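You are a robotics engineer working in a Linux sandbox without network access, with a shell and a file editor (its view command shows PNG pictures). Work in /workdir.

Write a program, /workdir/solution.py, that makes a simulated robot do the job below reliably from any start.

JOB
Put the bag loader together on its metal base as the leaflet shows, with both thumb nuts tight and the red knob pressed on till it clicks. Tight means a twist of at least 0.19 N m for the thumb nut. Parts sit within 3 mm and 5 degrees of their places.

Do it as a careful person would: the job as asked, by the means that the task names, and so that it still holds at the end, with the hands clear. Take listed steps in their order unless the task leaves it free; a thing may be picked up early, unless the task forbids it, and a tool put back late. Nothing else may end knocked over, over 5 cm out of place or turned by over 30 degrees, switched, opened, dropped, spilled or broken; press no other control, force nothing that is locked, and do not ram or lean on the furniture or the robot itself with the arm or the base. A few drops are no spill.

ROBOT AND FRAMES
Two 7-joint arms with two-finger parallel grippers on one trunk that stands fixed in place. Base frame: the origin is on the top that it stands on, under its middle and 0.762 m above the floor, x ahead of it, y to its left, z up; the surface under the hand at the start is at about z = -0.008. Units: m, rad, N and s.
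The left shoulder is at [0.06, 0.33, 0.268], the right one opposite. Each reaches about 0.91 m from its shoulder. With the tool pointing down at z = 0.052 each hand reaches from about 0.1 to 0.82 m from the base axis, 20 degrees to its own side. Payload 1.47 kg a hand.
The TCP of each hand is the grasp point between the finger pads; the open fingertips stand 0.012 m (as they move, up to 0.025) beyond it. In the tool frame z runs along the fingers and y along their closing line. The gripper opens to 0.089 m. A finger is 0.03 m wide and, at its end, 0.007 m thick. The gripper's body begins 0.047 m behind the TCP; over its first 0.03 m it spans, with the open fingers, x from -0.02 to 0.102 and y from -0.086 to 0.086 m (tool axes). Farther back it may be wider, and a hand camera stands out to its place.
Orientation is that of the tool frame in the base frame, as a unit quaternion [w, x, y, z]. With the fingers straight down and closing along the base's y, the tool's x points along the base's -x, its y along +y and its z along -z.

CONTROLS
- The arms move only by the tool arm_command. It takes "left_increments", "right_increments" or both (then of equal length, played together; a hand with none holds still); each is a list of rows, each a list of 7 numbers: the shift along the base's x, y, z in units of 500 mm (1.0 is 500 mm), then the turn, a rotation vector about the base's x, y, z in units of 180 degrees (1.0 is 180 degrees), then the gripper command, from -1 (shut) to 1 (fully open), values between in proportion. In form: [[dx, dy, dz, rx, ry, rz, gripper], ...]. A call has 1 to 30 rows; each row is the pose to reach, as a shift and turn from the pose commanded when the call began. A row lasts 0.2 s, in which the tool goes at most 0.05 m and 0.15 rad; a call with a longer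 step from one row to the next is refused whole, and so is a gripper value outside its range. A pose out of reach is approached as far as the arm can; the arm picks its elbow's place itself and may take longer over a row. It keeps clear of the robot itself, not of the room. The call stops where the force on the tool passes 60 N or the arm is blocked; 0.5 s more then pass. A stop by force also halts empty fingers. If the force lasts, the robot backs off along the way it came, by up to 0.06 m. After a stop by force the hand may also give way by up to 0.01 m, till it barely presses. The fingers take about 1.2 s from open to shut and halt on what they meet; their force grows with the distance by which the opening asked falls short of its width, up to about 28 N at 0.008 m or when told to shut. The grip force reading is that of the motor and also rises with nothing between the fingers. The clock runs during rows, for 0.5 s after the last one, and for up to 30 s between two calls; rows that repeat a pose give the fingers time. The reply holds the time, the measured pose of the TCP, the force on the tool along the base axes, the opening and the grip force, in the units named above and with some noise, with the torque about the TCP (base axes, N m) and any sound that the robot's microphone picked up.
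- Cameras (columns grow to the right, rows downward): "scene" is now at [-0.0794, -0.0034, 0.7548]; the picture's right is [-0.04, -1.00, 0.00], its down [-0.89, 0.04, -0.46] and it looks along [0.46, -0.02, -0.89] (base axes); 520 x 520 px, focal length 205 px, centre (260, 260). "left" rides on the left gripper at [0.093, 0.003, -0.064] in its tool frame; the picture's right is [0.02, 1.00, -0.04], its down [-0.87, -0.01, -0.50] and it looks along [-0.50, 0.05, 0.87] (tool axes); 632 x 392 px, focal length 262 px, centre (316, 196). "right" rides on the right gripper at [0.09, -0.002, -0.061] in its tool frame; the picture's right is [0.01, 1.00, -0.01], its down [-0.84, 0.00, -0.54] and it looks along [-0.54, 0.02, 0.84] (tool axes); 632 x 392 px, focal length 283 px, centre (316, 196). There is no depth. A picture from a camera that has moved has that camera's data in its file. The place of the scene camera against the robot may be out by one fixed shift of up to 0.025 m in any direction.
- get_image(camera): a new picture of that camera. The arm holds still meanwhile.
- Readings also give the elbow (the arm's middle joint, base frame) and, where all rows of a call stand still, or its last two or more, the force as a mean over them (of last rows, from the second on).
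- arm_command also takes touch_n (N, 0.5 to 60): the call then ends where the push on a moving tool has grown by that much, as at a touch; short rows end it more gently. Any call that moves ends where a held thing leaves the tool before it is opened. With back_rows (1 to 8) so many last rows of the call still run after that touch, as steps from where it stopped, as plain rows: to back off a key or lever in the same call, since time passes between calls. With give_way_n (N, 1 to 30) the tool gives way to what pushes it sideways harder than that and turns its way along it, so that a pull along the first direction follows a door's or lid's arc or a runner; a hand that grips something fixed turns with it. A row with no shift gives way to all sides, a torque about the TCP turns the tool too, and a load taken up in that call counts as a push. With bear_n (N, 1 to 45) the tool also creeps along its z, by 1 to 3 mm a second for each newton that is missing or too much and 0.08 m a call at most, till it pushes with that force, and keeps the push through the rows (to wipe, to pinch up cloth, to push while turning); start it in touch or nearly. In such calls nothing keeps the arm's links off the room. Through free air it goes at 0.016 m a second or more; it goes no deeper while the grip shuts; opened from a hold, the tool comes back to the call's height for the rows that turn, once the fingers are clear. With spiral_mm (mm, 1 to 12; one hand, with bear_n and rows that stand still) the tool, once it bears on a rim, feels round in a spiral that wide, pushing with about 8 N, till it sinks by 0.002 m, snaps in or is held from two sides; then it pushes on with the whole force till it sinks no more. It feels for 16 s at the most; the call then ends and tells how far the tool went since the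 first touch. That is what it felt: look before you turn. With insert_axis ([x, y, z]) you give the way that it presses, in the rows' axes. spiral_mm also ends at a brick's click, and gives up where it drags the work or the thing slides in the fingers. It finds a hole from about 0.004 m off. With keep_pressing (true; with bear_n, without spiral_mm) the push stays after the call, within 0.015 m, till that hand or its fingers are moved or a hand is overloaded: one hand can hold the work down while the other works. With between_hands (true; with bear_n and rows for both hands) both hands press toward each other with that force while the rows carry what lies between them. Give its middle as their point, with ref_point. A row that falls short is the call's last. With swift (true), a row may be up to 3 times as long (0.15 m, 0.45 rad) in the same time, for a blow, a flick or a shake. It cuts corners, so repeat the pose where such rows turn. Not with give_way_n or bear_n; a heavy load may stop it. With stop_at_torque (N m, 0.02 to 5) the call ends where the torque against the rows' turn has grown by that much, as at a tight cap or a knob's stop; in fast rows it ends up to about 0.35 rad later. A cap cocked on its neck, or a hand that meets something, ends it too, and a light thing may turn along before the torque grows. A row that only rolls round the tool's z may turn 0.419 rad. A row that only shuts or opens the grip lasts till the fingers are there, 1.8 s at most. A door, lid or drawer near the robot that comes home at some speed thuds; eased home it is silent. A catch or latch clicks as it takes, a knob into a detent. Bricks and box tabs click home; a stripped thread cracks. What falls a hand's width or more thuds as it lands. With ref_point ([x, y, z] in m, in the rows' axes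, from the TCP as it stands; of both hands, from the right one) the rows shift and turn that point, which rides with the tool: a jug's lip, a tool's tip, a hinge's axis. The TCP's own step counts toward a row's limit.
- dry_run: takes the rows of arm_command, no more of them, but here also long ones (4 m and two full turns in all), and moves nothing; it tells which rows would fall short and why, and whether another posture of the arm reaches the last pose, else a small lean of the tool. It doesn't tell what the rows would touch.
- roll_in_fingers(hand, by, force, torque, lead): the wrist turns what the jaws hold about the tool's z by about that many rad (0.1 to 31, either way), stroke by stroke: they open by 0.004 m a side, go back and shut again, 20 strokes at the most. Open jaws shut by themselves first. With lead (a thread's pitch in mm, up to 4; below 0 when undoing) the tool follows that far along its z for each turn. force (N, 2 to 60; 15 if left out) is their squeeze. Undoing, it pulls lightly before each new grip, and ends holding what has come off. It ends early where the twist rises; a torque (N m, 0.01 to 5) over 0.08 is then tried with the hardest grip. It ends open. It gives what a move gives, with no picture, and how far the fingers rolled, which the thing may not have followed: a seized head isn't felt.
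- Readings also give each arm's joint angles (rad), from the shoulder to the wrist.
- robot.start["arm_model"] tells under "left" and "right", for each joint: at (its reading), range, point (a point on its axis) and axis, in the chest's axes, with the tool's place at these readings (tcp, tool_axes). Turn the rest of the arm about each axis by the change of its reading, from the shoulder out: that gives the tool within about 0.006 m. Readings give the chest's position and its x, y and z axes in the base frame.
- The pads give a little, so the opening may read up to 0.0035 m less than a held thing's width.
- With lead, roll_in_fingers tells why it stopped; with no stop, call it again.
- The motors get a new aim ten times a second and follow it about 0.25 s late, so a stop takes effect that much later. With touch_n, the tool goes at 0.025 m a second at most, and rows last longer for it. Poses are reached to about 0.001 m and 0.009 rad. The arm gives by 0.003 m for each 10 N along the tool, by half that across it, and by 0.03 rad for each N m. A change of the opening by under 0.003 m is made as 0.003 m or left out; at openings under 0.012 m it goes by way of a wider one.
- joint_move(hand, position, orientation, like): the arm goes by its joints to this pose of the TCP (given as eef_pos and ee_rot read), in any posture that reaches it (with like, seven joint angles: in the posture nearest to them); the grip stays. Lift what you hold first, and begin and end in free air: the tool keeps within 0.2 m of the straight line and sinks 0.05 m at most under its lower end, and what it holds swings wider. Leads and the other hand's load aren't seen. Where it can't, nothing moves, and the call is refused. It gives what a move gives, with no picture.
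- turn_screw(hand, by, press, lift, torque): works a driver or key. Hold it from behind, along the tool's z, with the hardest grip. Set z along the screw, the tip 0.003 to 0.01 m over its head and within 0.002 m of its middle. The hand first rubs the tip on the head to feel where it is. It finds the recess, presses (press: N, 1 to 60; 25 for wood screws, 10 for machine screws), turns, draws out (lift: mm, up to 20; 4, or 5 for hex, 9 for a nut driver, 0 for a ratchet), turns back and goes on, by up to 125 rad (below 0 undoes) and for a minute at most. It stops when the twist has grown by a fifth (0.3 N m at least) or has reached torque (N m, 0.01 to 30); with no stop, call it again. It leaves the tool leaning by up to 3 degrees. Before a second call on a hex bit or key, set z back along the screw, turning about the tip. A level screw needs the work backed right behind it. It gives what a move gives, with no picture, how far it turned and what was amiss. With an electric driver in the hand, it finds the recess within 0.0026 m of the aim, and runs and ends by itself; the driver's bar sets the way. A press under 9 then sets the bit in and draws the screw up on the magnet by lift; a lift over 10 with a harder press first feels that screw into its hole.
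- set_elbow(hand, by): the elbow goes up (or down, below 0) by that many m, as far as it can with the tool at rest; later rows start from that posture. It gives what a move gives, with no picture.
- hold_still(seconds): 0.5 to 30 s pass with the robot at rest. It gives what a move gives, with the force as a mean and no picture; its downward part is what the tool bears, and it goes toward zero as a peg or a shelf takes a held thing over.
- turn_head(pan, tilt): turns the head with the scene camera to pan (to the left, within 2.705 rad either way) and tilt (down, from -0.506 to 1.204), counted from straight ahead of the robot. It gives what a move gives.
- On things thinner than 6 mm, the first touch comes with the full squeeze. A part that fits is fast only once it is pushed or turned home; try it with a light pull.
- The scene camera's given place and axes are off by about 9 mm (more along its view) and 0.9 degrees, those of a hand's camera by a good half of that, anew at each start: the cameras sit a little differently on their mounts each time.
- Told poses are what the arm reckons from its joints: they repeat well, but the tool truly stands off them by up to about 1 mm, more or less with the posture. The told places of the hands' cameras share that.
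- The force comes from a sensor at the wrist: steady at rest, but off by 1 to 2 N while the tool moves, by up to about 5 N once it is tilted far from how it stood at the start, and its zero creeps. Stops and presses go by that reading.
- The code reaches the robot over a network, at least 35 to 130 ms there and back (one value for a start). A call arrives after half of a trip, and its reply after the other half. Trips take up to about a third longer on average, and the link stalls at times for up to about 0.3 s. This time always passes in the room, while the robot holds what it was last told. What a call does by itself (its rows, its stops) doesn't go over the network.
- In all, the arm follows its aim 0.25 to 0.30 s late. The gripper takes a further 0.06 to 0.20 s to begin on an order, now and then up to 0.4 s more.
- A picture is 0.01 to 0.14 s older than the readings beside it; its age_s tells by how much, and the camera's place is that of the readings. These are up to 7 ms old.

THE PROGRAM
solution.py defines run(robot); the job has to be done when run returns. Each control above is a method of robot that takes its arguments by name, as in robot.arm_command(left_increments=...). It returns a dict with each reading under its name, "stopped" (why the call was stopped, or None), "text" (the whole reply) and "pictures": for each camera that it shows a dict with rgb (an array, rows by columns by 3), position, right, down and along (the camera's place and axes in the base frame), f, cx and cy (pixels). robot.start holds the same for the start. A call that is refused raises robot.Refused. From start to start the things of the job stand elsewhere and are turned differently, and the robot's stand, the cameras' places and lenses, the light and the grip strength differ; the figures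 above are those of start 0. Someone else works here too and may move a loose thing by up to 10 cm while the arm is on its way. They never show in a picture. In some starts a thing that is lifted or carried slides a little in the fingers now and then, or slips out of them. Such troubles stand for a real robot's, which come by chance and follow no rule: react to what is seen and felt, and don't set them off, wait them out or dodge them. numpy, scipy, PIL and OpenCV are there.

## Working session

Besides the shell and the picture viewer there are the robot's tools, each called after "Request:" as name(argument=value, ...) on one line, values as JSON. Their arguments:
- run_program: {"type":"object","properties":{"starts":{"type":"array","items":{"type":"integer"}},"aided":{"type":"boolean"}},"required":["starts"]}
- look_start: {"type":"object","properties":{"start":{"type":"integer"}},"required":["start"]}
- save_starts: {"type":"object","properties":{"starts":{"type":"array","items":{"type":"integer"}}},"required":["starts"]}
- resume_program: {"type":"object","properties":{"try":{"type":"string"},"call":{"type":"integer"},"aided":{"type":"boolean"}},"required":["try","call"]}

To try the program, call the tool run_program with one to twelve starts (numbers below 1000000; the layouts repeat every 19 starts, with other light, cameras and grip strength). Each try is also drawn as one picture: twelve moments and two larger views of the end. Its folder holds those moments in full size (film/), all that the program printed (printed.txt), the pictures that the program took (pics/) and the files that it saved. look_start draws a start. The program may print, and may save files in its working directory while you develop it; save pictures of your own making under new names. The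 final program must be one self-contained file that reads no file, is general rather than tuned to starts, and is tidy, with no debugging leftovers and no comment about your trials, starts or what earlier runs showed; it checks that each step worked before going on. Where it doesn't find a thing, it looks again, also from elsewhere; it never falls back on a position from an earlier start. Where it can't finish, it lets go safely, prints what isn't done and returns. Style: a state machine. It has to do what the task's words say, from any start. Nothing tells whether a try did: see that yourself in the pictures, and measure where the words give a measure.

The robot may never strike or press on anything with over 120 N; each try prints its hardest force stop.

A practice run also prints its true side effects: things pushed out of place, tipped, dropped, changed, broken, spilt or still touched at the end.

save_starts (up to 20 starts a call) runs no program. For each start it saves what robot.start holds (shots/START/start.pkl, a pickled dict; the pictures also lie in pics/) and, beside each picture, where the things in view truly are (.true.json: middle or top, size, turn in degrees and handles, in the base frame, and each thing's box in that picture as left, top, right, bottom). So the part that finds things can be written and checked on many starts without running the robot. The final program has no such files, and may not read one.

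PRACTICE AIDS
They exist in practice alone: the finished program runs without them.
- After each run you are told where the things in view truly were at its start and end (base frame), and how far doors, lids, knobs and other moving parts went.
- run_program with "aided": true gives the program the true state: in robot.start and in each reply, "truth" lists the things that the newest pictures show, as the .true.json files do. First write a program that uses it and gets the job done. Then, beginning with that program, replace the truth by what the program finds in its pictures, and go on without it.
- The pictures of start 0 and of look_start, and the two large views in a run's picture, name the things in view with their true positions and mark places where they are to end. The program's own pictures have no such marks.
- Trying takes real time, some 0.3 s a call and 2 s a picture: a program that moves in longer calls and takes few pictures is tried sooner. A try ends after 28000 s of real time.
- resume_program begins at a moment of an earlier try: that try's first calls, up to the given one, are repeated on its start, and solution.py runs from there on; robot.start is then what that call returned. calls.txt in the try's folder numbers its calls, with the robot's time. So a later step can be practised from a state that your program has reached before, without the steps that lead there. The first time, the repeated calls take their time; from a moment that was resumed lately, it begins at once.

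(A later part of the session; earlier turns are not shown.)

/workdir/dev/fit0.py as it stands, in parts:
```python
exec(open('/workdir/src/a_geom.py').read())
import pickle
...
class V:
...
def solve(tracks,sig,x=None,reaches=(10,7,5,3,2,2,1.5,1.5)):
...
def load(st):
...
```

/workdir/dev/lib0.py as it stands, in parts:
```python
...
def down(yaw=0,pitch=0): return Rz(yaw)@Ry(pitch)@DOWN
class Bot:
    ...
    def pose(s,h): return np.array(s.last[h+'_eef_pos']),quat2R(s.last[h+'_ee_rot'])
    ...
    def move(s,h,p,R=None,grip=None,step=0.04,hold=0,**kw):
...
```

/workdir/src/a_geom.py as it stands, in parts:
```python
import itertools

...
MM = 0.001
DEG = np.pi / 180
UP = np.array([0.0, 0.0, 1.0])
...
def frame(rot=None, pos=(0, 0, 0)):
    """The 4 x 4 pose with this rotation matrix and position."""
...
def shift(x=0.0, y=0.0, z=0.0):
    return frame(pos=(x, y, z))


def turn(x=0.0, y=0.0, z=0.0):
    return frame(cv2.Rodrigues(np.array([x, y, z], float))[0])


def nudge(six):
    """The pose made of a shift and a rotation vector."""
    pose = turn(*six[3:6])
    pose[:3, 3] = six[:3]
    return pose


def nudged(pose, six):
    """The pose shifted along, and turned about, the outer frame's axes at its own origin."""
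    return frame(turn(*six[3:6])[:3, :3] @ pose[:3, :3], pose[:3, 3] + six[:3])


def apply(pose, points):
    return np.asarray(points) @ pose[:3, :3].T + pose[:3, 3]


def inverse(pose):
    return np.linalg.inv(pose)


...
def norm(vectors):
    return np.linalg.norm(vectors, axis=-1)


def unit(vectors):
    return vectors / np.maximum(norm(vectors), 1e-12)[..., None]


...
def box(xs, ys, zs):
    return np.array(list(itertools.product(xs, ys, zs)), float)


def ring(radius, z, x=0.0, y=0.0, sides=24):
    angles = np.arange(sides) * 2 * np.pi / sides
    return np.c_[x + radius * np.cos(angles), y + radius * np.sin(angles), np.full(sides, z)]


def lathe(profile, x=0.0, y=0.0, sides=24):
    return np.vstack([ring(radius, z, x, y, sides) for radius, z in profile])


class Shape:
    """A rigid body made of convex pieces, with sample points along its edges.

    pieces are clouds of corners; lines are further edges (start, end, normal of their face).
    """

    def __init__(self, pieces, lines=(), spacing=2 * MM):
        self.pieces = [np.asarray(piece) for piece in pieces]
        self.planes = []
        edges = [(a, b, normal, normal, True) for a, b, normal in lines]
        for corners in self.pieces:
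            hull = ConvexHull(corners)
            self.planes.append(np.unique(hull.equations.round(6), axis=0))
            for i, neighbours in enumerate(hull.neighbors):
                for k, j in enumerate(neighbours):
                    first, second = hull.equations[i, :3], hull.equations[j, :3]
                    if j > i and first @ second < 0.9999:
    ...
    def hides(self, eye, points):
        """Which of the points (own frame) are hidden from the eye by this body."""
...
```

View /workdir/view/a.jpg

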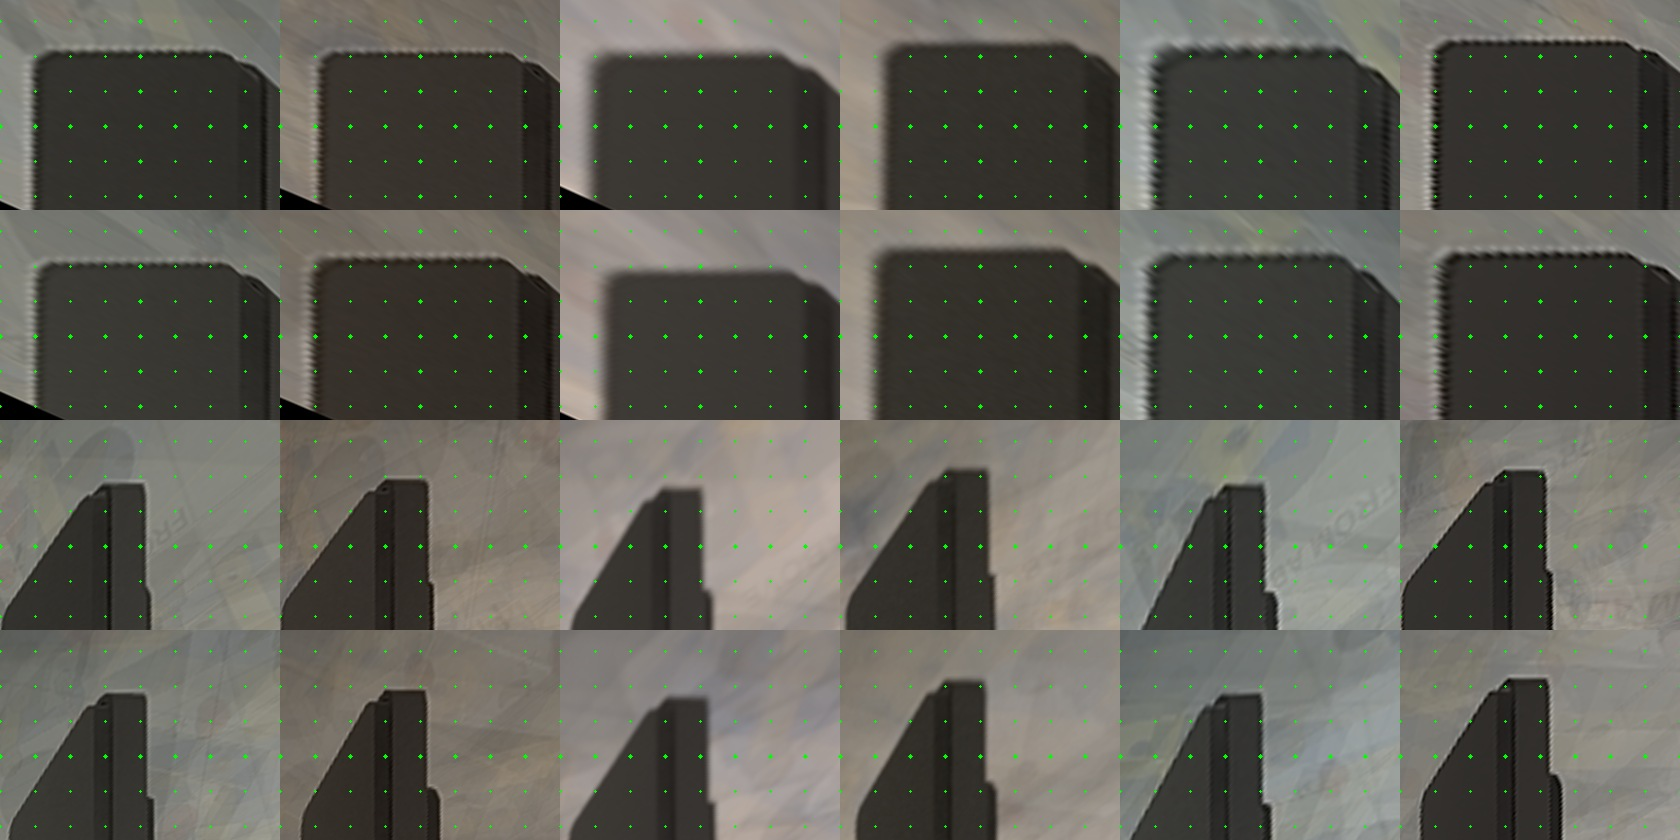

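```bash
cd /workdir && cat > dev/t7.py <<'E'
exec(open('/workdir/dev/fit0.py').read())
import json,collections
A=collections.defaultdict(list); L=[]
for s in range(19):
    d=pickle.load(open(f'shots/{s}/start.pkl','rb'))
    TT=sum([json.load(open(f'shots/{s}/pics/000_{h}.true.json'))['things'] for h in('scene','left','right')],[])
    g=lambda n:[t for t in TT if n in t['name']]
    if g('base') and g('board'):
        B,bd,lf=g('base')[0],g('board')[0],g('leaflet')[0]; P=shift(*B['centre'][:2],0)@turn(z=B['yaw']*DEG); sc=bd['size'][0]/.56
        Q=shift(*lf['centre'])@turn(z=lf['yaw']*DEG); ft=apply(inverse(P)@Q,[[-lf['size'][0]/2,-lf['size'][1]/2,0],[lf['size'][0]/2,-lf['size'][1]/2,0]])
        print(s,apply(inverse(P),bd['centre'])[:2]/sc*1000,(ft[:,:2]/sc*1000).round().ravel(),np.degrees(np.arctan2(lf['size'][1],lf['size'][2])).round())
    for h in('left','right'):
        v=V(d['pictures'][h]); im=v.img
        sat=1-im.min(2)/im.max(2).clip(1); m=(sat<0.3)&(im.mean(2)>60); wb=np.median(im[m]/im[m].mean(1)[:,None],0)
        A['wb'].append(wb*100)
        hsv=cv2.cvtColor((im/wb/255).astype(np.float32),cv2.COLOR_RGB2HSV)
        for t in json.load(open(f'shots/{s}/pics/000_{h}.true.json'))['things']:
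            if t['name'] in('guide rail','bridge bar','thumb nut','pusher knob'):
                l,tp,r,b=t['box']; p=hsv[max(tp,0):b,max(l,0):r].reshape(-1,3); p=p[p[:,1]>0.4]
                if len(p)>60: p[:,0]=(p[:,0]+60)%360-60; A[t['name']].append(np.median(p,0)*[1,100,255])
for n,a in A.items(): print(n,len(a),np.percentile(a,[0,10,50,90,100],axis=0).T.round().tolist())
E
python3 dev/t7.py; python3 -c "
import cv2; im=cv2.imread('/workdir/view/m1.png'); cv2.imwrite('/workdir/view/a.jpg',cv2.resize(im,None,fx=.8,fy=.8,interpolation=cv2.INTER_AREA))"
```

```text
0 [-19.42  29.61] [-198.  200.  215.  222.] 33.0Traceback (most recent call last):
  File "/workdir/dev/t7.py", line 19, in <module>
    l,tp,r,b=t['box']; p=hsv[max(tp,0):b,max(l,0):r].reshape(-1,3); p=p[p[:,1]>0.4]
             ~^^^^^^^
KeyError: 'box'
```

View /workdir/view/a.jpg

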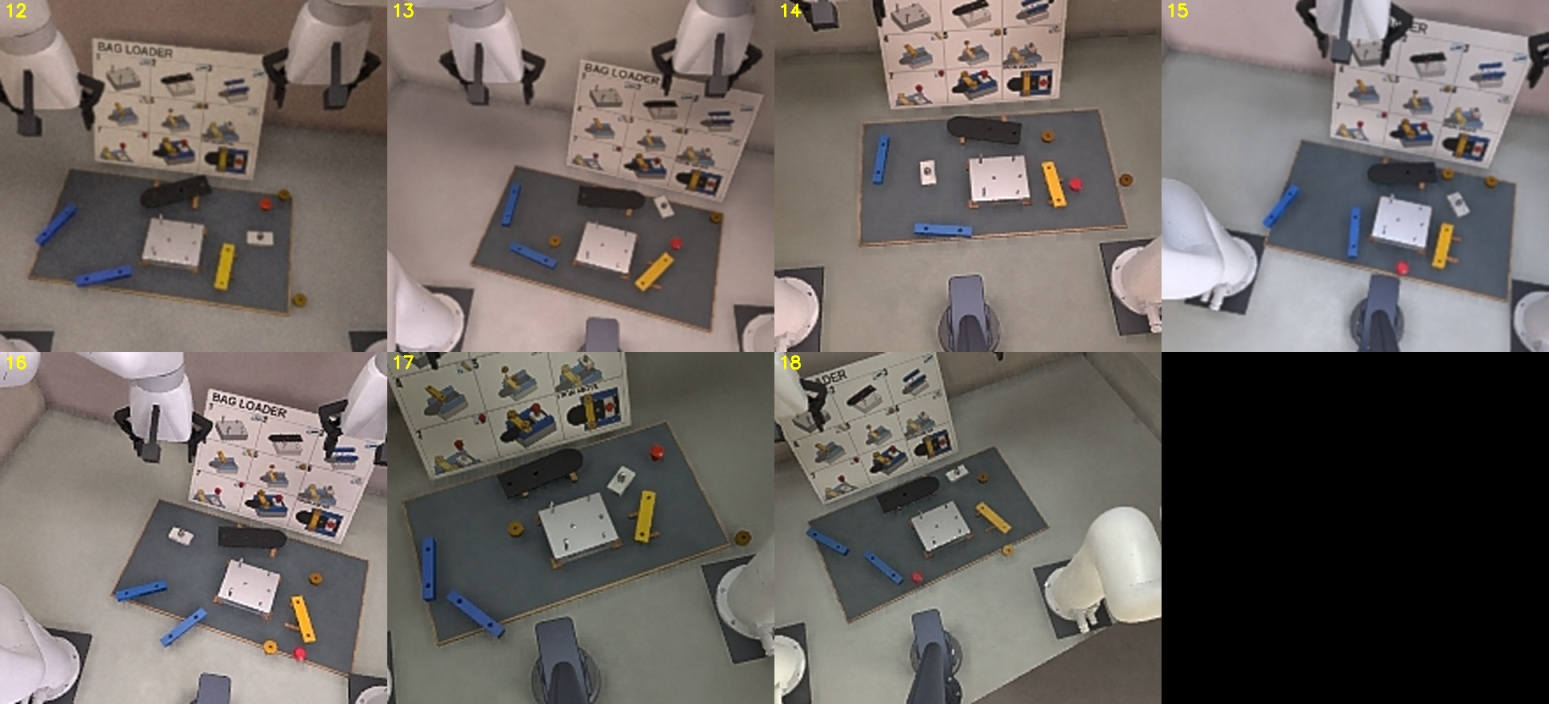

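```bash
cd /workdir && sed -i "s/'pusher knob'):/'pusher knob') and 'box' in t:/" dev/t7.py && python3 dev/t7.py
cat dev/lib0.py > solution.py; cat >> solution.py <<'E'
import builtins
LOG=open('log.txt','w')
def print(*a): builtins.print(*a,file=LOG,flush=True)
def run(robot):
    b=Bot(robot); S=robot.start
    d=np.radians
    b.move('left',[0.33,0.40,0.3],down(d(30)))
    b.move('right',[0.33,-0.40,0.3],down(d(-30)))
    first=0
    for h,sg in (('right',-1),('left',1)):
        b.move(h,[0.3,sg*0.05,0.16],down(sg*d(130)))
        p0,R0=b.pose(h)
        az0=np.degrees(np.arctan2(p0[1]-sg*0.33,p0[0]-0.06)); y0=az0+(sg*130-az0)%360
        for p in [(0.171,-0.347),(0.079,-0.202),(0.106,-0.065),(0.116,-0.033),(0.108,0.087),(0.213,-0.336),(0.156,0.242),(0.09,0.0),(0.15,0.0),(0.25,0.0)]:
            p=np.array([*p,0.025]); out=''
            az=np.degrees(np.arctan2(p[1]-sg*0.33,p[0]-0.06))
            for yw in range(0,360,30):
                dy=(az+(yw-az)%360-y0)/180
                rows=[[*((p+[0,0,0.1]-p0)/0.5),0,0,dy,0],[*((p-p0)/0.5),0,0,dy,0]]
                r=robot.dry_run(**{h+'_increments':[[float(x) for x in q] for q in rows]})
                if first<1: print(r); first+=1
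                print('DRY',h,p[:2],yw,r['text'].replace('\n',' | '))
        b.move(h,[0.33,sg*0.40,0.3],down(sg*d(30)))
E
```

```text
0 [-19.42  29.61] [-198.  200.  215.  222.] 33.0
1 [-19.17  29.66] [-224.  209.  181.  195.] 39.0
2 [-19.59  30.17] [-207.  202.  196.  209.] 34.0
3 [-20.49  29.8 ] [-287.  197.  142.  205.] 36.0
4 [-20.14  29.89] [-199.  219.  211.  204.] 37.0
5 [-19.48  30.13] [-218.  205.  179.  205.] 38.0
6 [-19.56  29.97] [-234.  201.  178.  201.] 38.0
7 [-20.24  29.37] [-179.  215.  224.  215.] 33.0
9 [-19.96  29.95] [-264.  224.  168.  209.] 35.0
10 [-20.52  30.22] [-221.  223.  210.  231.] 34.0
11 [-20.42  29.19] [-274.  195.  154.  217.] 38.0
12 [-20.57  29.63] [-245.  213.  157.  213.] 38.0
13 [-19.7   29.42] [-165.  217.  251.  210.] 38.0
14 [-19.68  29.47] [-234.  216.  168.  216.] 38.0
15 [-19.73  29.94] [-225.  206.  188.  206.] 34.0
16 [-19.9   30.51] [-223.  204.  186.  204.] 38.0
17 [-20.2   29.55] [-238.  206.  185.  199.] 34.0
18 [-20.46  29.9 ] [-245.  209.  158.  209.] 36.0
wb 38 [[89.0, 101.0, 105.0, 110.0, 113.0], [95.0, 96.0, 100.0, 103.0, 105.0], [88.0, 90.0, 94.0, 102.0, 107.0]]
guide rail 32 [[215.0, 216.0, 221.0, 224.0, 227.0], [47.0, 53.0, 61.0, 72.0, 79.0], [53.0, 108.0, 165.0, 192.0, 207.0]]
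bridge bar 18 [[37.0, 42.0, 45.0, 49.0, 52.0], [49.0, 49.0, 63.0, 83.0, 86.0], [135.0, 168.0, 198.0, 220.0, 232.0]]
thumb nut 30 [[34.0, 36.0, 41.0, 50.0, 58.0], [42.0, 54.0, 71.0, 83.0, 86.0], [50.0, 78.0, 109.0, 233.0, 245.0]]
pusher knob 16 [[-9.0, -7.0, 2.0, 8.0, 12.0], [50.0, 55.0, 68.0, 76.0, 85.0], [111.0, 115.0, 140.0, 169.0, 182.0]]
```

Request:
run_program(starts=[17], aided=true)

```text
start 17: the program ran to its end; ended at 42 s after 246 calls; force stops 0; side effects: none; picture: runs/005_start17/film.png
truly, at the start (base frame, m): nose plate middle [0.371, -0.034, 0.022], turned 103.0 degrees; guide rail middle [0.133, 0.121, 0.017], turned -139.0 degrees; guide rail middle [0.227, 0.187, 0.017], turned -6.0 degrees; bridge bar middle [0.243, -0.191, 0.02], turned 67.0 degrees; pusher block middle [0.323, -0.168, 0.025], turned 45.0 degrees; thumb nut middle [0.171, -0.347, 0.007], turned 152.0 degrees; thumb nut middle [0.268, 0.034, 0.016], turned -138.0 degrees; pusher knob middle [0.362, -0.244, 0.021], turned -31.0 degrees; bag loader leaflet middle [0.52, -0.015, 0.137], turned -84.0 degrees; bag loader kitting board middle [0.269, -0.05, 0.009], turned -83.0 degrees; loader base middle [0.244, -0.072, 0.043], turned -83.0 degrees
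truly, at the end (base frame, m): nose plate middle [0.371, -0.034, 0.022], turned 103.0 degrees; guide rail middle [0.133, 0.121, 0.017], turned -139.0 degrees; guide rail middle [0.227, 0.187, 0.017], turned -6.0 degrees; bridge bar middle [0.243, -0.191, 0.02], turned 67.0 degrees; pusher block middle [0.323, -0.168, 0.025], turned 45.0 degrees; thumb nut middle [0.171, -0.347, 0.007], turned 152.0 degrees; thumb nut middle [0.268, 0.034, 0.016], turned -138.0 degrees; pusher knob middle [0.362, -0.244, 0.021], turned -31.0 degrees; loader base middle [0.244, -0.072, 0.043], turned -83.0 degrees
```

```bash
cd /workdir && sed -n 4p runs/005_start17/log.txt | cut -c1-900; grep ^DRY runs/005_start17/log.txt | sed -E 's/^DRY \w+ \[[^]]*\] [0-9]+ //; s/-?[0-9]+(\.[0-9]+)?/N/g' | sort | uniq -c | sort -rn | cut -c1-420 | head -12
```

```text
{'stopped': None, 'text': "right hand would fall short: row 1, 2 (row 1: the arm would meet the robot's body; short by 0.071 m and 0.89 rad; no clear posture reaches the last pose from here)", 'right hand would fall short': "row 1, 2 (row 1: the arm would meet the robot's body; short by 0.071 m and 0.89 rad; no clear posture reaches the last pose from here)", 'truth': [{'name': 'nose plate', 'centre': [0.371, -0.034, 0.022], 'size': [0.158, 0.052, 0.004], 'yaw': 103.0, 'tilt': 0, 'foot_top_z': [0.02, 0.024]}, {'name': 'guide rail', 'centre': [0.133, 0.121, 0.017], 'size': [0.108, 0.017, 0.019], 'yaw': -139.0, 'tilt': 0, 'foot_top_z': [0.008, 0.027]}, {'name': 'guide rail', 'centre': [0.227, 0.187, 0.017], 'size': [0.108, 0.017, 0.019], 'yaw': -6.0, 'tilt': 0, 'foot_top_z': [0.008, 0.027]}, {'name': 'bridge bar', 'centre': [0.243, -0.191, 0.02], 'size': [0.022, 0.097, 0.008], 'yaw': 67.0,
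    130 every row is in reach
     16 left hand would fall short: row N, N (row N: the arm would meet the other arm; short by N m and N rad; no clear posture reaches the last pose from here; it does with the tool turned by [N, N, N] rad about the base axes)
     13 right hand would fall short: row N, N (row N: the arm would meet the robot's body; short by N m and N rad; no clear posture reaches the last pose from here; it does with the tool turned by [N, N, N] rad about the base axes)
     10 right hand would fall short: row N (row N: joint N, N at its end (N is at the shoulder); short by N m and N rad; another posture of the arm reaches the last pose)
      9 left hand would fall short: row N, N (row N: the arm would meet the other arm; short by N m and N rad; no clear posture reaches the last pose from here)
      8 right hand would fall short: row N, N (row N: the arm would meet the robot's body; short by N m and N rad; no clear posture reaches the last pose from here)
      7 left hand would fall short: row N, N (row N: the arm would meet the other arm; short by N m and N rad; another posture of the arm reaches the last pose)
      6 right hand would fall short: row N (row N: the arm would meet the robot's body; short by N m and N rad; no clear posture reaches the last pose from here)
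      6 left hand would fall short: row N (row N: the arm would meet the robot's body; short by N m and N rad; no clear posture reaches the last pose from here)
      6 left hand would fall short: row N (row N: joint N, N at its end (N is at the shoulder); short by N m and N rad; another posture of the arm reaches the last pose)
      5 right hand would fall short: row N (row N: the arm would meet the robot's body; short by N m and N rad; no clear posture reaches the last pose from here; it does with the tool turned by [N, N, N] rad about the base axes)
      5 left hand would fall short: row N, N (row N: the arm would meet the robot's body; short by N m and N rad; no clear posture reaches the last pose from here)
```

```bash
cd /workdir && python3 - <<'E'
import re,collections
T=collections.defaultdict(list)
for l in open('runs/005_start17/log.txt'):
    m=re.match(r'DRY (\w+) (\[.*?\]) (\d+) (.*)',l)
    if not m: continue
    t=m[4]; c='ok' if 'every' in t else ('B' if 'body' in t else 'O' if 'other arm' in t else 'J')+('p' if 'another posture' in t else 'l' if 'it does with' in t else '-')
    T[m[1],m[2]].append(c)
    if '0.171' in m[2] and c!='ok': print(m[1],m[3],re.sub(r'.*row \d: ','',t).replace('no clear posture reaches the last pose from here','NO')[:140])
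for k,v in T.items(): print('%-6s %-18s'%k,' '.join(v))
E
```

```text
right 0 the arm would meet the robot's body; short by 0.071 m and 0.89 rad; NO)
right 30 joint 4, 7 at its end (1 is at the shoulder); short by 0.027 m and 0.279 rad; NO)
right 60 the arm would meet the robot's body; short by 0.081 m and 0.75 rad; NO)
right 90 the arm would meet the robot's body; short by 0.081 m and 0.611 rad; NO)
right 120 the arm would meet the robot's body; short by 0.041 m and 0.227 rad; NO)
right 150 the arm would meet the robot's body; short by 0.039 m and 0.175 rad; NO; it does with the tool turned by [-0.07, 0.262, 0.0] rad about the b
right 180 the arm would meet the robot's body; short by 0.044 m and 0.122 rad; NO; it does with the tool turned by [0.0, 0.262, 0.0] rad about the bas
right 210 the arm would meet the robot's body; short by 0.046 m and 0.052 rad; NO)
right 240 the arm would meet the robot's body; short by 0.033 m and 0.017 rad; NO)
right 270 the arm would meet the robot's body; short by 0.065 m and 0.14 rad; NO)
right 300 the arm would meet the robot's body; short by 0.083 m and 0.314 rad; NO)
right 330 the arm would meet the robot's body; short by 0.027 m and 0.14 rad; NO; it does with the tool turned by [-0.14, 0.506, 0.0] rad about the ba
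left 0 the arm would meet the other arm; short by 0.114 m and 0.611 rad; NO)
left 30 the arm would meet the other arm; short by 0.089 m and 0.384 rad; NO)
left 60 the arm would meet the robot's body; short by 0.045 m and 0.14 rad; NO)
left 90 the arm would meet the other arm; short by 0.085 m and 0.14 rad; NO)
left 120 the arm would meet the other arm; short by 0.09 m and 0.035 rad; NO)
left 150 the arm would meet the other arm; short by 0.028 m and 0.017 rad; NO; it does with the tool turned by [-0.454, 0.262, 0.0] rad about the bas
left 180 the arm would meet the other arm; short by 0.047 m and 0.105 rad; NO; it does with the tool turned by [-0.192, 0.192, 0.0] rad about the bas
left 210 the arm would meet the other arm; short by 0.045 m and 0.14 rad; NO)
left 240 the arm would meet the other arm; short by 0.024 m and 0.105 rad; NO)
left 270 the arm would meet the other arm; short by 0.053 m and 0.297 rad; NO)
left 300 the arm would meet the other arm; short by 0.037 m and 0.297 rad; NO)
left 330 the arm would meet the other arm; short by 0.102 m and 0.681 rad; NO)
right  [ 0.171 -0.347]    B- J- B- B- B- Bl Bl B- B- B- B- Bl
right  [ 0.079 -0.202]    Bl Jl Bl Bl Jl Bl Bl Jl Jp Jp Jp Bl
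right  [ 0.106 -0.065]    ok ok ok ok ok ok ok ok ok ok ok Bl
right  [ 0.116 -0.033]    Bl ok ok ok ok ok ok ok ok ok ok Bl
right  [0.108 0.087]      ok ok ok ok ok ok ok ok ok ok ok ok
right  [ 0.213 -0.336]    Bl Bl Jp Bl Jp Jp Jp Jp Jp Bl Jp Bl
right  [0.156 0.242]      Op O- O- ok ok ok ok O- O- ok Ol Ol
right  [0.09 0.  ]        Bl ok B- B- B- ok ok ok B- B- B- ok
right  [0.15 0.  ]        ok ok ok ok ok ok ok ok ok ok ok ok
right  [0.25 0.  ]        ok ok ok ok ok ok ok ok ok ok ok ok
left   [ 0.171 -0.347]    O- O- B- O- O- Ol Ol O- O- O- O- O-
left   [ 0.079 -0.202]    Ol Ol Ol Ol Ol Ol Ol Ol Op Op ok Ol
left   [ 0.106 -0.065]    ok ok ok ok ok ok ok ok ok ok ok Bl
left   [ 0.116 -0.033]    Bl ok ok ok ok ok ok ok ok ok ok Bl
left   [0.108 0.087]      ok ok ok ok ok ok ok ok ok ok ok ok
left   [ 0.213 -0.336]    Ol Ol Op Ol Op Op Op Op Op Ol Op Ol
left   [0.156 0.242]      Jp B- B- Jp Jp Jp Jp B- B- Jp Bl Bl
left   [0.09 0.  ]        Bl ok B- B- B- ok ok ok B- B- B- ok
left   [0.15 0.  ]        ok ok ok ok ok ok ok ok ok ok ok ok
left   [0.25 0.  ]        ok ok ok ok ok ok ok ok ok ok ok ok
```

```bash
cd /workdir && cp src/a_geom.py dev/geom_old.py && sed -i 's#/workdir/src/a_geom.py#/workdir/dev/geom_old.py#' dev/fit0.py && python3 - <<'E'
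s=open('src/a_geom.py').read()
s=s.replace('''    pieces are clouds of corners; lines are further edges (start, end, normal of their face).
    """

    def __init__(self, pieces, lines=(), spacing=2 * MM):
        self.pieces = [np.asarray(piece) for piece in pieces]
''','''    pieces are clouds of corners; lines are further edges (start, end, normal of their face);
    bevel is the radius to which the edges are rounded.
    """

    def __init__(self, pieces, lines=(), colour=None, bevel=0.0, spacing=2 * MM):
        self.pieces = [np.asarray(piece) for piece in pieces]
        self.colour = colour
        self.bevel = bevel
''')
s=s.replace('''class Shape:''','''def rim(radius, z, x=0.0, sides=12):
    """The edges round a hole in the upper face (z over 0) or the lower one."""
    corners = ring(radius, z, x, sides=sides)
    return [(a, b, np.sign(z) * UP) for a, b in zip(corners, np.roll(corners, 1, axis=0))]


class Shape:''')
open('src/a_geom.py','w').write(s)
E
cat > src/b_kit.py <<'E'


# ---------------------------------------------------------------- the kit and the gripper

class Kit:
    """The kit's drawing in mm, stretched to the measured scale across and in height.

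    A part's origin is the middle of its body, x runs along it and the jaws close along its y.
    The base's origin is the middle of its top; its studs stand on the side of negative x.
    """

    def __init__(self, across=0.95, height=0.95):
        self.across, self.height = across, height
        self.mm = np.array([across, across, height]) * MM
        arc = np.linspace(90, 270, 21) * DEG
        outline = [*zip(35 * np.cos(arc) - 50, 28 * np.sin(arc)), (85, -28), (85, 28)]
        posts = [lathe([(2.9, 0), (2.9, top - 1.3), (1.8, top)], x, y, 16)
                 for x, top in ((-35, 38), (35, 13.5)) for y in (-39, 39)]
        stem = [lathe([(8, 6), (8, 16)]), lathe([(3.9, 16), (3.9, 25.5), (2.5, 27)], sides=16)]
        head = lathe([(8, -5), (13, 3), (13, 9), (9, 13)], sides=32)
        self.shapes = {
            "base": self.shape([box((-60, 60), (-50, 50), (-30, 0)), *posts], [], "white", 1.0),
            "plate": self.shape([[(x, y, z) for x, y in outline for z in (-2, 2)]],
                                [(4.8, 1.2, 15), (4.8, 1.2, 70)], "black"),
            "rail": self.shape([box((-58, 58), (-9, 9), (-9, 9))], [(3.9, 8, -35), (3.9, 8, 35)], "blue"),
            "bar": self.shape([box((-52, 52), (-12, 12), (-4, 4))], [(3.9, 3, -39), (3.9, 3, 39)], "yellow"),
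            "nut": self.shape([lathe([(14, -8), (14, 8)], sides=12)], [(3.3, 8, 0)], "yellow"),
            "pusher": self.shape([box((-28, 28), (-15, 15), (-6, 6)), *stem], [], "white", 1.0),
            "knob": self.shape([head, lathe([(8, -13), (8, -5)])], [], "red"),
        }

    def shape(self, pieces, holes, colour, bevel=0.0):
        lines = [(a * self.mm, b * self.mm, normal) for radius, z, x in holes for side in (1, -1)
                 for a, b, normal in rim(radius, side * z, x)]
        return Shape([np.asarray(piece) * self.mm for piece in pieces], lines, colour, bevel * MM)

    def at(self, x, y, z):
        return frame(pos=self.mm * (x, y, z))


FULL_OPENING = 88.9 * MM


def pad_end(opening):
    """How far the pads end beyond the TCP; the fingers swing on links of 55 mm."""
    return np.sqrt(0.055 ** 2 - (opening / 2 - 9 * MM) ** 2) - 31.1 * MM


@functools.lru_cache(maxsize=None)
def finger_cover(opening_mm):
    """A slightly oversized pair of fingers: what they hide from the hand's camera."""
    inner, tip = opening_mm / 2 - 1, pad_end(opening_mm * MM) / MM + 2
    finger = np.vstack([box((-17.5, 17.5), (inner, inner + 9), (tip - 60, tip)),
                        box((-8, 8), (inner, inner + 19), (tip - 60, tip - 5)),
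                        box((-17, 17), (inner, inner + 38), (tip - 70, tip - 42))])
    return Shape([finger * (1, side, 1) * MM for side in (1, -1)], spacing=1.0)
E
cat > src/c_fit.py <<'E'


# ---------------------------------------------------------------- pictures

class Camera:
    """A hand's camera: its told place on the tool, and the measured error of that place."""

    def __init__(self):
        self.mounts = []
        self.mount = np.eye(4)
        self.error = np.zeros(6)

    def note_mount(self, mount):
        self.mounts.append(mount)
        stack = np.array(self.mounts)
        self.mount = frame(Rotation.from_matrix(stack[:, :3, :3]).mean().as_matrix(),
                           np.median(stack[:, :3, 3], axis=0))


class View:
    """A picture, with where its camera and the tool stood."""

    HUES = {"red": (2, 20), "yellow": (48, 18), "blue": (220, 24)}

    def __init__(self, picture, camera=None, opening=FULL_OPENING):
        self.rgb = cv2.GaussianBlur(np.asarray(picture["rgb"], np.float32), (0, 0), 0.6)
        self.focal = picture["f"]
        self.centre = np.array([picture["cx"], picture["cy"]]) - 0.5
        axes = np.array([picture["right"], picture["down"], picture["along"]]).T
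        self.told = frame(Rotation.from_matrix(axes).as_matrix(), picture["position"])
        self.camera = camera
        self.opening = opening
        self.paints = {}

    @property
    def pose(self):
        return self.told @ nudge(self.camera.error) if self.camera else self.told

    @property
    def tool(self):
        return self.told @ inverse(self.camera.mount)

    def fingers(self):
        """The hand's own fingers as a list of (shape, pose)."""
        return [(finger_cover(round(self.opening / MM)), self.tool)] if self.camera else []

    def pixels(self, points):
        """Pixels of points given in the camera's frame."""
        return points[..., :2] / np.maximum(points[..., 2:], 1e-3) * self.focal + self.centre

    def within(self, pixels, border=3):
        rows, columns = self.rgb.shape[:2]
        return ((pixels > border) & (pixels < (columns - 1 - border, rows - 1 - border))).all(axis=-1)

    def paint(self, colour):
        """For each pixel, from 0 to 1, how surely it has this saturated colour."""
        if colour not in self.paints:
            few = self.rgb[::4, ::4].reshape(-1, 3) + 1
            grey = few[(few.min(axis=1) > 0.7 * few.max(axis=1)) & (few.min(axis=1) > 40)]
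            cast = unit(grey.sum(axis=0) + 1) * 3 ** 0.5
            hue, saturation, value = cv2.split(cv2.cvtColor(self.rgb / np.float32(cast), cv2.COLOR_RGB2HSV))
            middle, width = self.HUES[colour]
            off = abs((hue - middle + 180) % 360 - 180)
            self.paints[colour] = (((width - off) / 5).clip(0, 1) * ((saturation - 0.3) / 0.15).clip(0, 1)
                                   * ((saturation * value - 10) / 15).clip(0, 1))
        return self.paints[colour]


def sample(image, pixels, method=cv2.INTER_LINEAR):
    return cv2.remap(image, pixels.astype(np.float32), None, method, borderMode=cv2.BORDER_REPLICATE)


# ---------------------------------------------------------------- fitting shapes to edges

def visible_edges(view, shape, to_camera, cover=()):
    """The shape's edge points that the view shows: points, pixels, outward normals, outline flags."""
    eye = inverse(to_camera)[:3, 3]
    sight = unit(eye - shape.points)
    first, second = (sight * shape.first).sum(axis=1), (sight * shape.second).sum(axis=1)
    outline = (first > 0) != (second > 0)
    drawn = (shape.first == shape.second).all(axis=1)
    crease = shape.sharp & (np.minimum(first, second) > 0.12) & (drawn | (shape.bevel == 0))
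    chosen = np.flatnonzero(outline | crease)
    chosen = chosen[view.within(view.pixels(apply(to_camera, shape.points[chosen])))]
    chosen = chosen[drawn[chosen] | ~shape.hides(eye, shape.points[chosen])]
    for other, pose in cover:
        to_other = inverse(pose) @ view.pose @ to_camera
        chosen = chosen[~other.hides(apply(to_other, eye), apply(to_other, shape.points[chosen]))]
    corner = (shape.first + shape.second)[chosen]
    outward = unit(np.cross(shape.tangents[chosen], sight[chosen]))
    outward *= np.where((outward * corner).sum(axis=1) < 0, -1, 1)[:, None]
    square = abs((shape.first * shape.second).sum(axis=1))[chosen, None] < 0.01
    points = shape.points[chosen] + shape.bevel * square * (outward - corner)
    pixels, ahead, aside = (view.pixels(apply(to_camera, points + 0.1 * MM * step))
                            for step in (0, shape.tangents[chosen], outward))
    normals = unit(ahead - pixels)[:, ::-1] * (1, -1)
    normals *= np.where((normals * (aside - pixels)).sum(axis=1) < 0, -1, 1)[:, None]
    return points, pixels, normals, outline[chosen]


def nearest_edges(view, colour, pixels, normals, outline, reach):
    """For each edge point, the offset (px) of the best picture edge along its normal, and its weight."""
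    steps = np.arange(-reach - 2, reach + 2.1, 0.5)
    line = pixels[:, None] + normals[:, None] * steps[:, None]
    along = normals[:, None, ::-1] * (1, -1)
    profile = sum(sample(view.rgb, line + k * along, cv2.INTER_CUBIC) for k in (-1.5, -0.5, 0.5, 1.5)) / 4
    slope = norm(profile[:, 4:-2] - profile[:, 2:-4])
    before, peak, after = slope[:, :-2], slope[:, 1:-1], slope[:, 2:]
    faint = 1.5 + profile[:, 4:-4].mean(axis=2) / 30
    steps = steps[4:-4]
    if colour in View.HUES:
        paint = sample(view.paint(colour), line)
        apt = 0.1 + 0.9 * (1.5 * (paint[:, :-8] - paint[:, 8:])).clip(0, 1)
    else:
        brighter = (profile[:, 2:-6] - profile[:, 6:-2]).sum(axis=2) > 0
        apt = np.where(brighter == (colour == "white"), 1.0, 0.5)
    apt = np.where(outline[:, None], apt, 1.0)
    merit = ((peak > before) & (peak >= after)) * apt * peak / (peak + 3 * faint)
    merit *= np.exp(-(steps / reach) ** 2)
    best = np.arange(len(pixels)), merit.argmax(axis=1)
    before, peak, after = before[best], peak[best], after[best]
    offsets = steps[best[1]] + 0.25 * ((after - before) / np.maximum(2 * peak - before - after, 1e-6)).clip(-2, 2)
    weights = (merit[best] > 0) * peak ** 2 / (peak ** 2 + faint[best] ** 2)
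    return offsets, weights * np.minimum(1, 0.3 + 1.4 * apt[best])


def fit_edges(tracks, spread, reaches, start=None):
    """Finds the unknowns with which the shapes' edges meet the pictures' edges.

    A track is (view, shape, place, cover): place(unknowns) takes the shape into the camera's frame,
    and cover lists what may hide it. spread is how far from zero each unknown is expected.
    Gives the unknowns and, for each track, its edge points' support from 0 to 1.
    """
    spread = np.asarray(spread, float)
    unknowns = np.zeros(len(spread)) if start is None else np.array(start, float)
    probes = 1e-6 * np.eye(len(spread))
    involved = [[k for k, probe in enumerate(probes) if (place(unknowns + probe) != place(unknowns)).any()]
                for _, _, place, _ in tracks]
    for reach in reaches:
        blocks = []
        for (view, shape, place, cover), columns in zip(tracks, involved):
            points, pixels, normals, outline = visible_edges(view, shape, place(unknowns), cover)
            block = np.zeros((len(points), len(spread) + 2))
            if len(points):
                block[:, -2:] = np.transpose(nearest_edges(view, shape.colour, pixels, normals, outline, reach))
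            for k in columns:
                moved = view.pixels(apply(place(unknowns + probes[k]), points))
                block[:, k] = ((moved - pixels) * normals).sum(axis=1) * 1e6
            blocks.append(block)
        stack = np.vstack(blocks)
        jacobian, offsets, weights = stack[:, :-2], stack[:, -2], stack[:, -1]
        step = np.zeros(len(spread))
        for slack in max(0.3, 0.2 * reach) * np.array([2.5, 1.5, 1, 1, 1]):
            trust = weights / (slack ** 2 + (jacobian @ step - offsets) ** 2) / 6
            step = np.linalg.solve((jacobian.T * trust) @ jacobian + np.diag(spread ** -2),
                                   jacobian.T @ (trust * offsets) - unknowns / spread ** 2)
        unknowns = unknowns + step
    return unknowns, [b[:, -1] * np.exp(-((b[:, :-2] @ step - b[:, -2]) / 0.8) ** 2) for b in blocks]
E
sed -i 's/^import itertools/import functools\nimport itertools/' src/a_geom.py
cat > dev/h.py <<'E'
import glob,pickle,json,sys,time
for _f in sorted(glob.glob('/workdir/src/*.py')): exec(compile(open(_f).read(),_f,'exec'))
np.set_printoptions(precision=2,suppress=True,linewidth=170)
def draw(v,items,sc=3,pad=15,cover=(),crop=True):
    im=cv2.resize((255*(v.rgb.clip(0,255)/255.)**0.7).astype(np.uint8),None,fx=sc,fy=sc,interpolation=cv2.INTER_CUBIC)[...,::-1].copy(); al=[]
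    for k,(sh,P) in enumerate(items):
        uv=(visible_edges(v,sh,inverse(v.pose)@P,cover)[1]+0.5)*sc-0.5; al.append(uv)
        for p in uv: cv2.circle(im,tuple((p*16).round().astype(int)),12,[(0,255,0),(255,0,255),(255,255,0)][k%3],-1,cv2.LINE_AA,4)
    if not crop or not al or not len(np.vstack(al)): return im[::-1,::-1].copy()
    al=np.vstack(al); lo=(al.min(0)-pad*sc).clip(0).astype(int); hi=(al.max(0)+pad*sc).astype(int)
    return im[lo[1]:hi[1],lo[0]:hi[0]][::-1,::-1].copy()
def sheet(ims,cols,out='/workdir/view/a.jpg'):
    H=max(i.shape[0] for i in ims);W=max(i.shape[1] for i in ims)
    ims=[np.pad(i,((0,H-i.shape[0]),(0,W-i.shape[1]),(0,0))) for i in ims]
    while len(ims)%cols: ims.append(ims[0]*0)
    cv2.imwrite(out,np.vstack([np.hstack(ims[i:i+cols]) for i in range(0,len(ims),cols)]),[1,93])
def load4(st):
    S=pickle.load(open(f'/workdir/runs/004_start{st}/shots.pkl','rb')); s0=pickle.load(open(f'/workdir/shots/{st}/start.pkl','rb'))
    T=json.load(open(f'/workdir/shots/{st}/pics/000_scene.true.json'))['things']
    out=[]; C={}
    for h in('left','right'):
        q=s0[h+'_ee_rot']; tool=frame(Rotation.from_quat([*q[1:],q[0]]).as_matrix(),s0[h+'_eef_pos'])
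        C[h]=Camera(); C[h].note_mount(inverse(tool)@View(s0['pictures'][h]).told)
    for s in S:
        h=s['cam']
        if h=='scene': continue
        v=View(s['pictures'][h],C[h]); v.h=h; v.tag=s['tag']; out.append(v)
    return out,T
E
cat > dev/t8.py <<'E'
exec(open('/workdir/dev/h.py').read())
import copy
res=pickle.load(open('dev/cal.pkl','rb')); out={}
w=FULL_OPENING/2/MM
def lines(a,b): return Shape([],[(np.array(a)*(1,s,1)*MM,np.array(b)*(1,s,1)*MM,np.array([1.,0,0])) for s in(1,-1)],'black',spacing=1*MM)
FL=[(lines((-15,w,-20),(-15,w,8)),0),(lines((-12,w,11),(11,w,11)),2),(lines((16,w+2,9.7),(16,w+5.5,9.7)),2)]
D=[(Shape([],[(np.array((16,s*(w+6.4),-3))*MM,np.array((16,s*(w+6.4),8))*MM,np.array([1.,0,0]))],'black',spacing=MM),s) for s in(1,-1)]
for bev in (0.6,1.0,1.4):
  for st in (0,9,12):
    vs,T=load4(st)
    for h in('right','left'):
        r=res[st,h]; kit=Kit(r['s'],r['sz']); sh=kit.shapes['base']; sh.bevel=bev*MM
        cv=[v for v in vs if v.h==h and v.tag=='cal']; cv=[cv[i] for i in(0,5,7,8,9,10,11,12,13,14,15)]; n=len(cv); cam=cv[0].camera; cam.error=r['x'][:6]
        mean=copy.copy(cv[0]); mean.rgb=np.mean([v.rgb for v in cv],0)
        pose=lambda x:nudged(r['pose'],np.r_[x[6:9],0,0,x[9]])
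        tr=[(v,sh,(lambda x,v=v,i=i:inverse(v.told@nudge(x[:6])@nudge(x[16+6*i:22+6*i]))@pose(x)@np.diag([1+x[10],1+x[10],1+x[11],1])),v.fingers()) for i,v in enumerate(cv)]
        tr+=[(mean,s,(lambda x,k=k,a=a:inverse(cam.mount@nudge(x[:6]))@frame(pos=np.eye(3)[a]*x[12+k])),[]) for k,(s,a) in enumerate(FL)]
        tr+=[(mean,s,(lambda x,sg=sg:inverse(cam.mount@nudge(x[:6]))@shift(y=sg*x[15])),[]) for s,sg in D]
        x0=np.zeros(16+6*n); x0[:6]=r['x'][:6]
        x,q=fit_edges(tr,[.01]*10+[.03,.03]+[.002]*4+([.0004]*3+[.0012]*3)*n,(4,3,2,2,1.5,1.5),x0)
        print(bev,st,h[0],x[:10]*1000,'s%',x[10:12]*100,'fing',x[12:16]*1000,np.concatenate(q[:n]).mean().round(3),np.concatenate(q[n:]).mean().round(2))
        if bev==1: out[st,h]=dict(x=x,pose=pose(x),s=r['s'],sz=r['sz'])
pickle.dump(out,open('dev/cal2.pkl','wb'))
E
time python3 dev/t8.py
```

```text
0.6 0 r [-2.4  -4.55  4.59  4.33 -1.6  -4.31  0.03  0.06  0.05  0.01] s% [-0.49  1.84] fing [0.04 0.43 0.46 0.23] 0.85 0.99
0.6 0 l [-5.58  0.88 10.23  7.53 -7.92 -1.18 -0.01  0.05 -0.36 -0.61] s% [-0.29  2.  ] fing [0.14 0.02 0.04 0.26] 0.865 1.0
0.6 9 r [-3.64 -5.16  0.71  8.    1.92 -2.76 -0.18  0.06 -0.37 -0.68] s% [-0.62  1.95] fing [0.18 1.03 0.83 0.01] 0.745 0.99
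0.6 9 l [ 1.86 -1.41 -0.21  0.68 -1.23 -4.95 -0.08 -0.09 -0.53 -0.36] s% [-0.14  1.61] fing [-0.05 -0.93 -1.33 -0.19] 0.736 0.98
0.6 12 r [-2.02 -9.74  7.78  5.44  3.63 -9.85  0.03  0.04  0.24  2.11] s% [-0.66  1.16] fing [-0.06  0.59  0.72  0.2 ] 0.853 0.99
0.6 12 l [ -0.36   0.24 -11.66   2.63   0.53   0.55   0.     0.04  -0.86  -0.3 ] s% [-0.92  0.8 ] fing [-0.95  1.25 -0.18 -0.41] 0.854 0.99
1.0 0 r [-2.41 -4.55  4.62  4.29 -1.56 -4.36  0.04  0.04  0.17  0.04] s% [-0.39  1.41] fing [0.02 0.45 0.46 0.22] 0.854 0.99
1.0 0 l [-5.57  0.85 10.26  7.42 -8.04 -1.16  0.    0.03 -0.26 -0.64] s% [-0.19  1.54] fing [0.15 0.05 0.07 0.26] 0.867 1.0
1.0 9 r [-3.65 -5.12  0.71  8.11  2.01 -2.78 -0.18  0.04 -0.19 -0.76] s% [-0.53  1.54] fing [ 0.16  1.01  0.78 -0.01] 0.758 0.99
1.0 9 l [ 1.84 -1.41 -0.13  0.66 -1.15 -5.08 -0.07 -0.12 -0.39 -0.16] s% [-0.08  1.16] fing [-0.07 -0.86 -1.29 -0.22] 0.743 0.98
1.0 12 r [-1.98 -9.63  7.78  5.93  3.31 -9.79  0.04  0.01  0.33  1.89] s% [-0.51  0.85] fing [-0.12  0.58  0.66  0.15] 0.859 0.99
1.0 12 l [ -0.37   0.32 -11.64   3.07   0.57   0.55  -0.01   0.02  -0.83  -0.38] s% [-0.76  0.48] fing [-1.    1.28 -0.2  -0.44] 0.861 0.99
1.4 0 r [-2.4  -4.63  4.66  3.79 -1.59 -4.4   0.05  0.01  0.36  0.05] s% [-0.32  0.87] fing [0.04 0.48 0.52 0.23] 0.842 0.99
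1.4 0 l [-5.57  0.73 10.32  6.87 -8.08 -1.18  0.01  0.01 -0.1  -0.66] s% [-0.12  0.91] fing [0.19 0.11 0.18 0.29] 0.856 1.0
1.4 9 r [-3.63 -5.08  0.75  8.2   1.93 -2.76 -0.17  0.02 -0.03 -0.85] s% [-0.46  1.08] fing [ 0.11  1.03  0.77 -0.04] 0.756 0.99
1.4 9 l [ 1.81 -1.38 -0.08  0.87 -0.99 -5.15 -0.06 -0.11 -0.27  0.1 ] s% [-0.01  0.71] fing [-0.11 -0.8  -1.28 -0.24] 0.739 0.98
1.4 12 r [-1.94 -9.61  7.85  6.1   3.03 -9.74  0.04 -0.02  0.44  1.69] s% [-0.42  0.41] fing [-0.18  0.64  0.67  0.11] 0.852 0.99
1.4 12 l [ -0.37   0.46 -11.54   3.84   0.53   0.63  -0.01   0.02  -0.82  -0.49] s% [-0.63  0.08] fing [-1.12  1.38 -0.23 -0.52] 0.854 0.99
real	0m8.339s
user	0m13.763s
sys	0m0.476s
```

```bash
cd /workdir && cat > dev/t9.py <<'E'
exec(open('/workdir/dev/h.py').read())
res=pickle.load(open('dev/cal2.pkl','rb')); ims=[]
for st,tag,k,z,xr,yr in ((0,'nose plate',0,-18,(-90,70),(80,190)),(12,'nose plate',1,-18,(-90,70),(80,190)),(0,'bridge bar',0,-22,(20,180),(-70,40)),(9,'bridge bar',0,-22,(20,180),(-70,40))):
    vs,T=load4(st); r=res[st,'right']; v=[v for v in vs if v.tag==tag][k]; v.camera.error=r['x'][:6]; ppm=4
    X,Y=np.meshgrid(np.arange(*xr,1/ppm),np.arange(yr[1],yr[0],-1/ppm))
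    P=np.stack([X,Y,0*X+z],-1)*MM*[r['s'],r['s'],r['sz']]
    im=(255*(sample(v.rgb,v.pixels(apply(inverse(v.pose)@r['pose'],P)))/255)**.7).astype(np.uint8)[...,::-1].copy()
    for gx in range(-200,200,10):
        for gy in range(-200,200,10): cv2.circle(im,(int((gx-xr[0])*ppm),int((yr[1]-gy)*ppm)),3 if gx%50==0 and gy%50==0 else 1,(0,255,0),-1)
    ims.append(im)
sheet(ims,2)
E
python3 dev/t9.py
```

```text
(no output)
```

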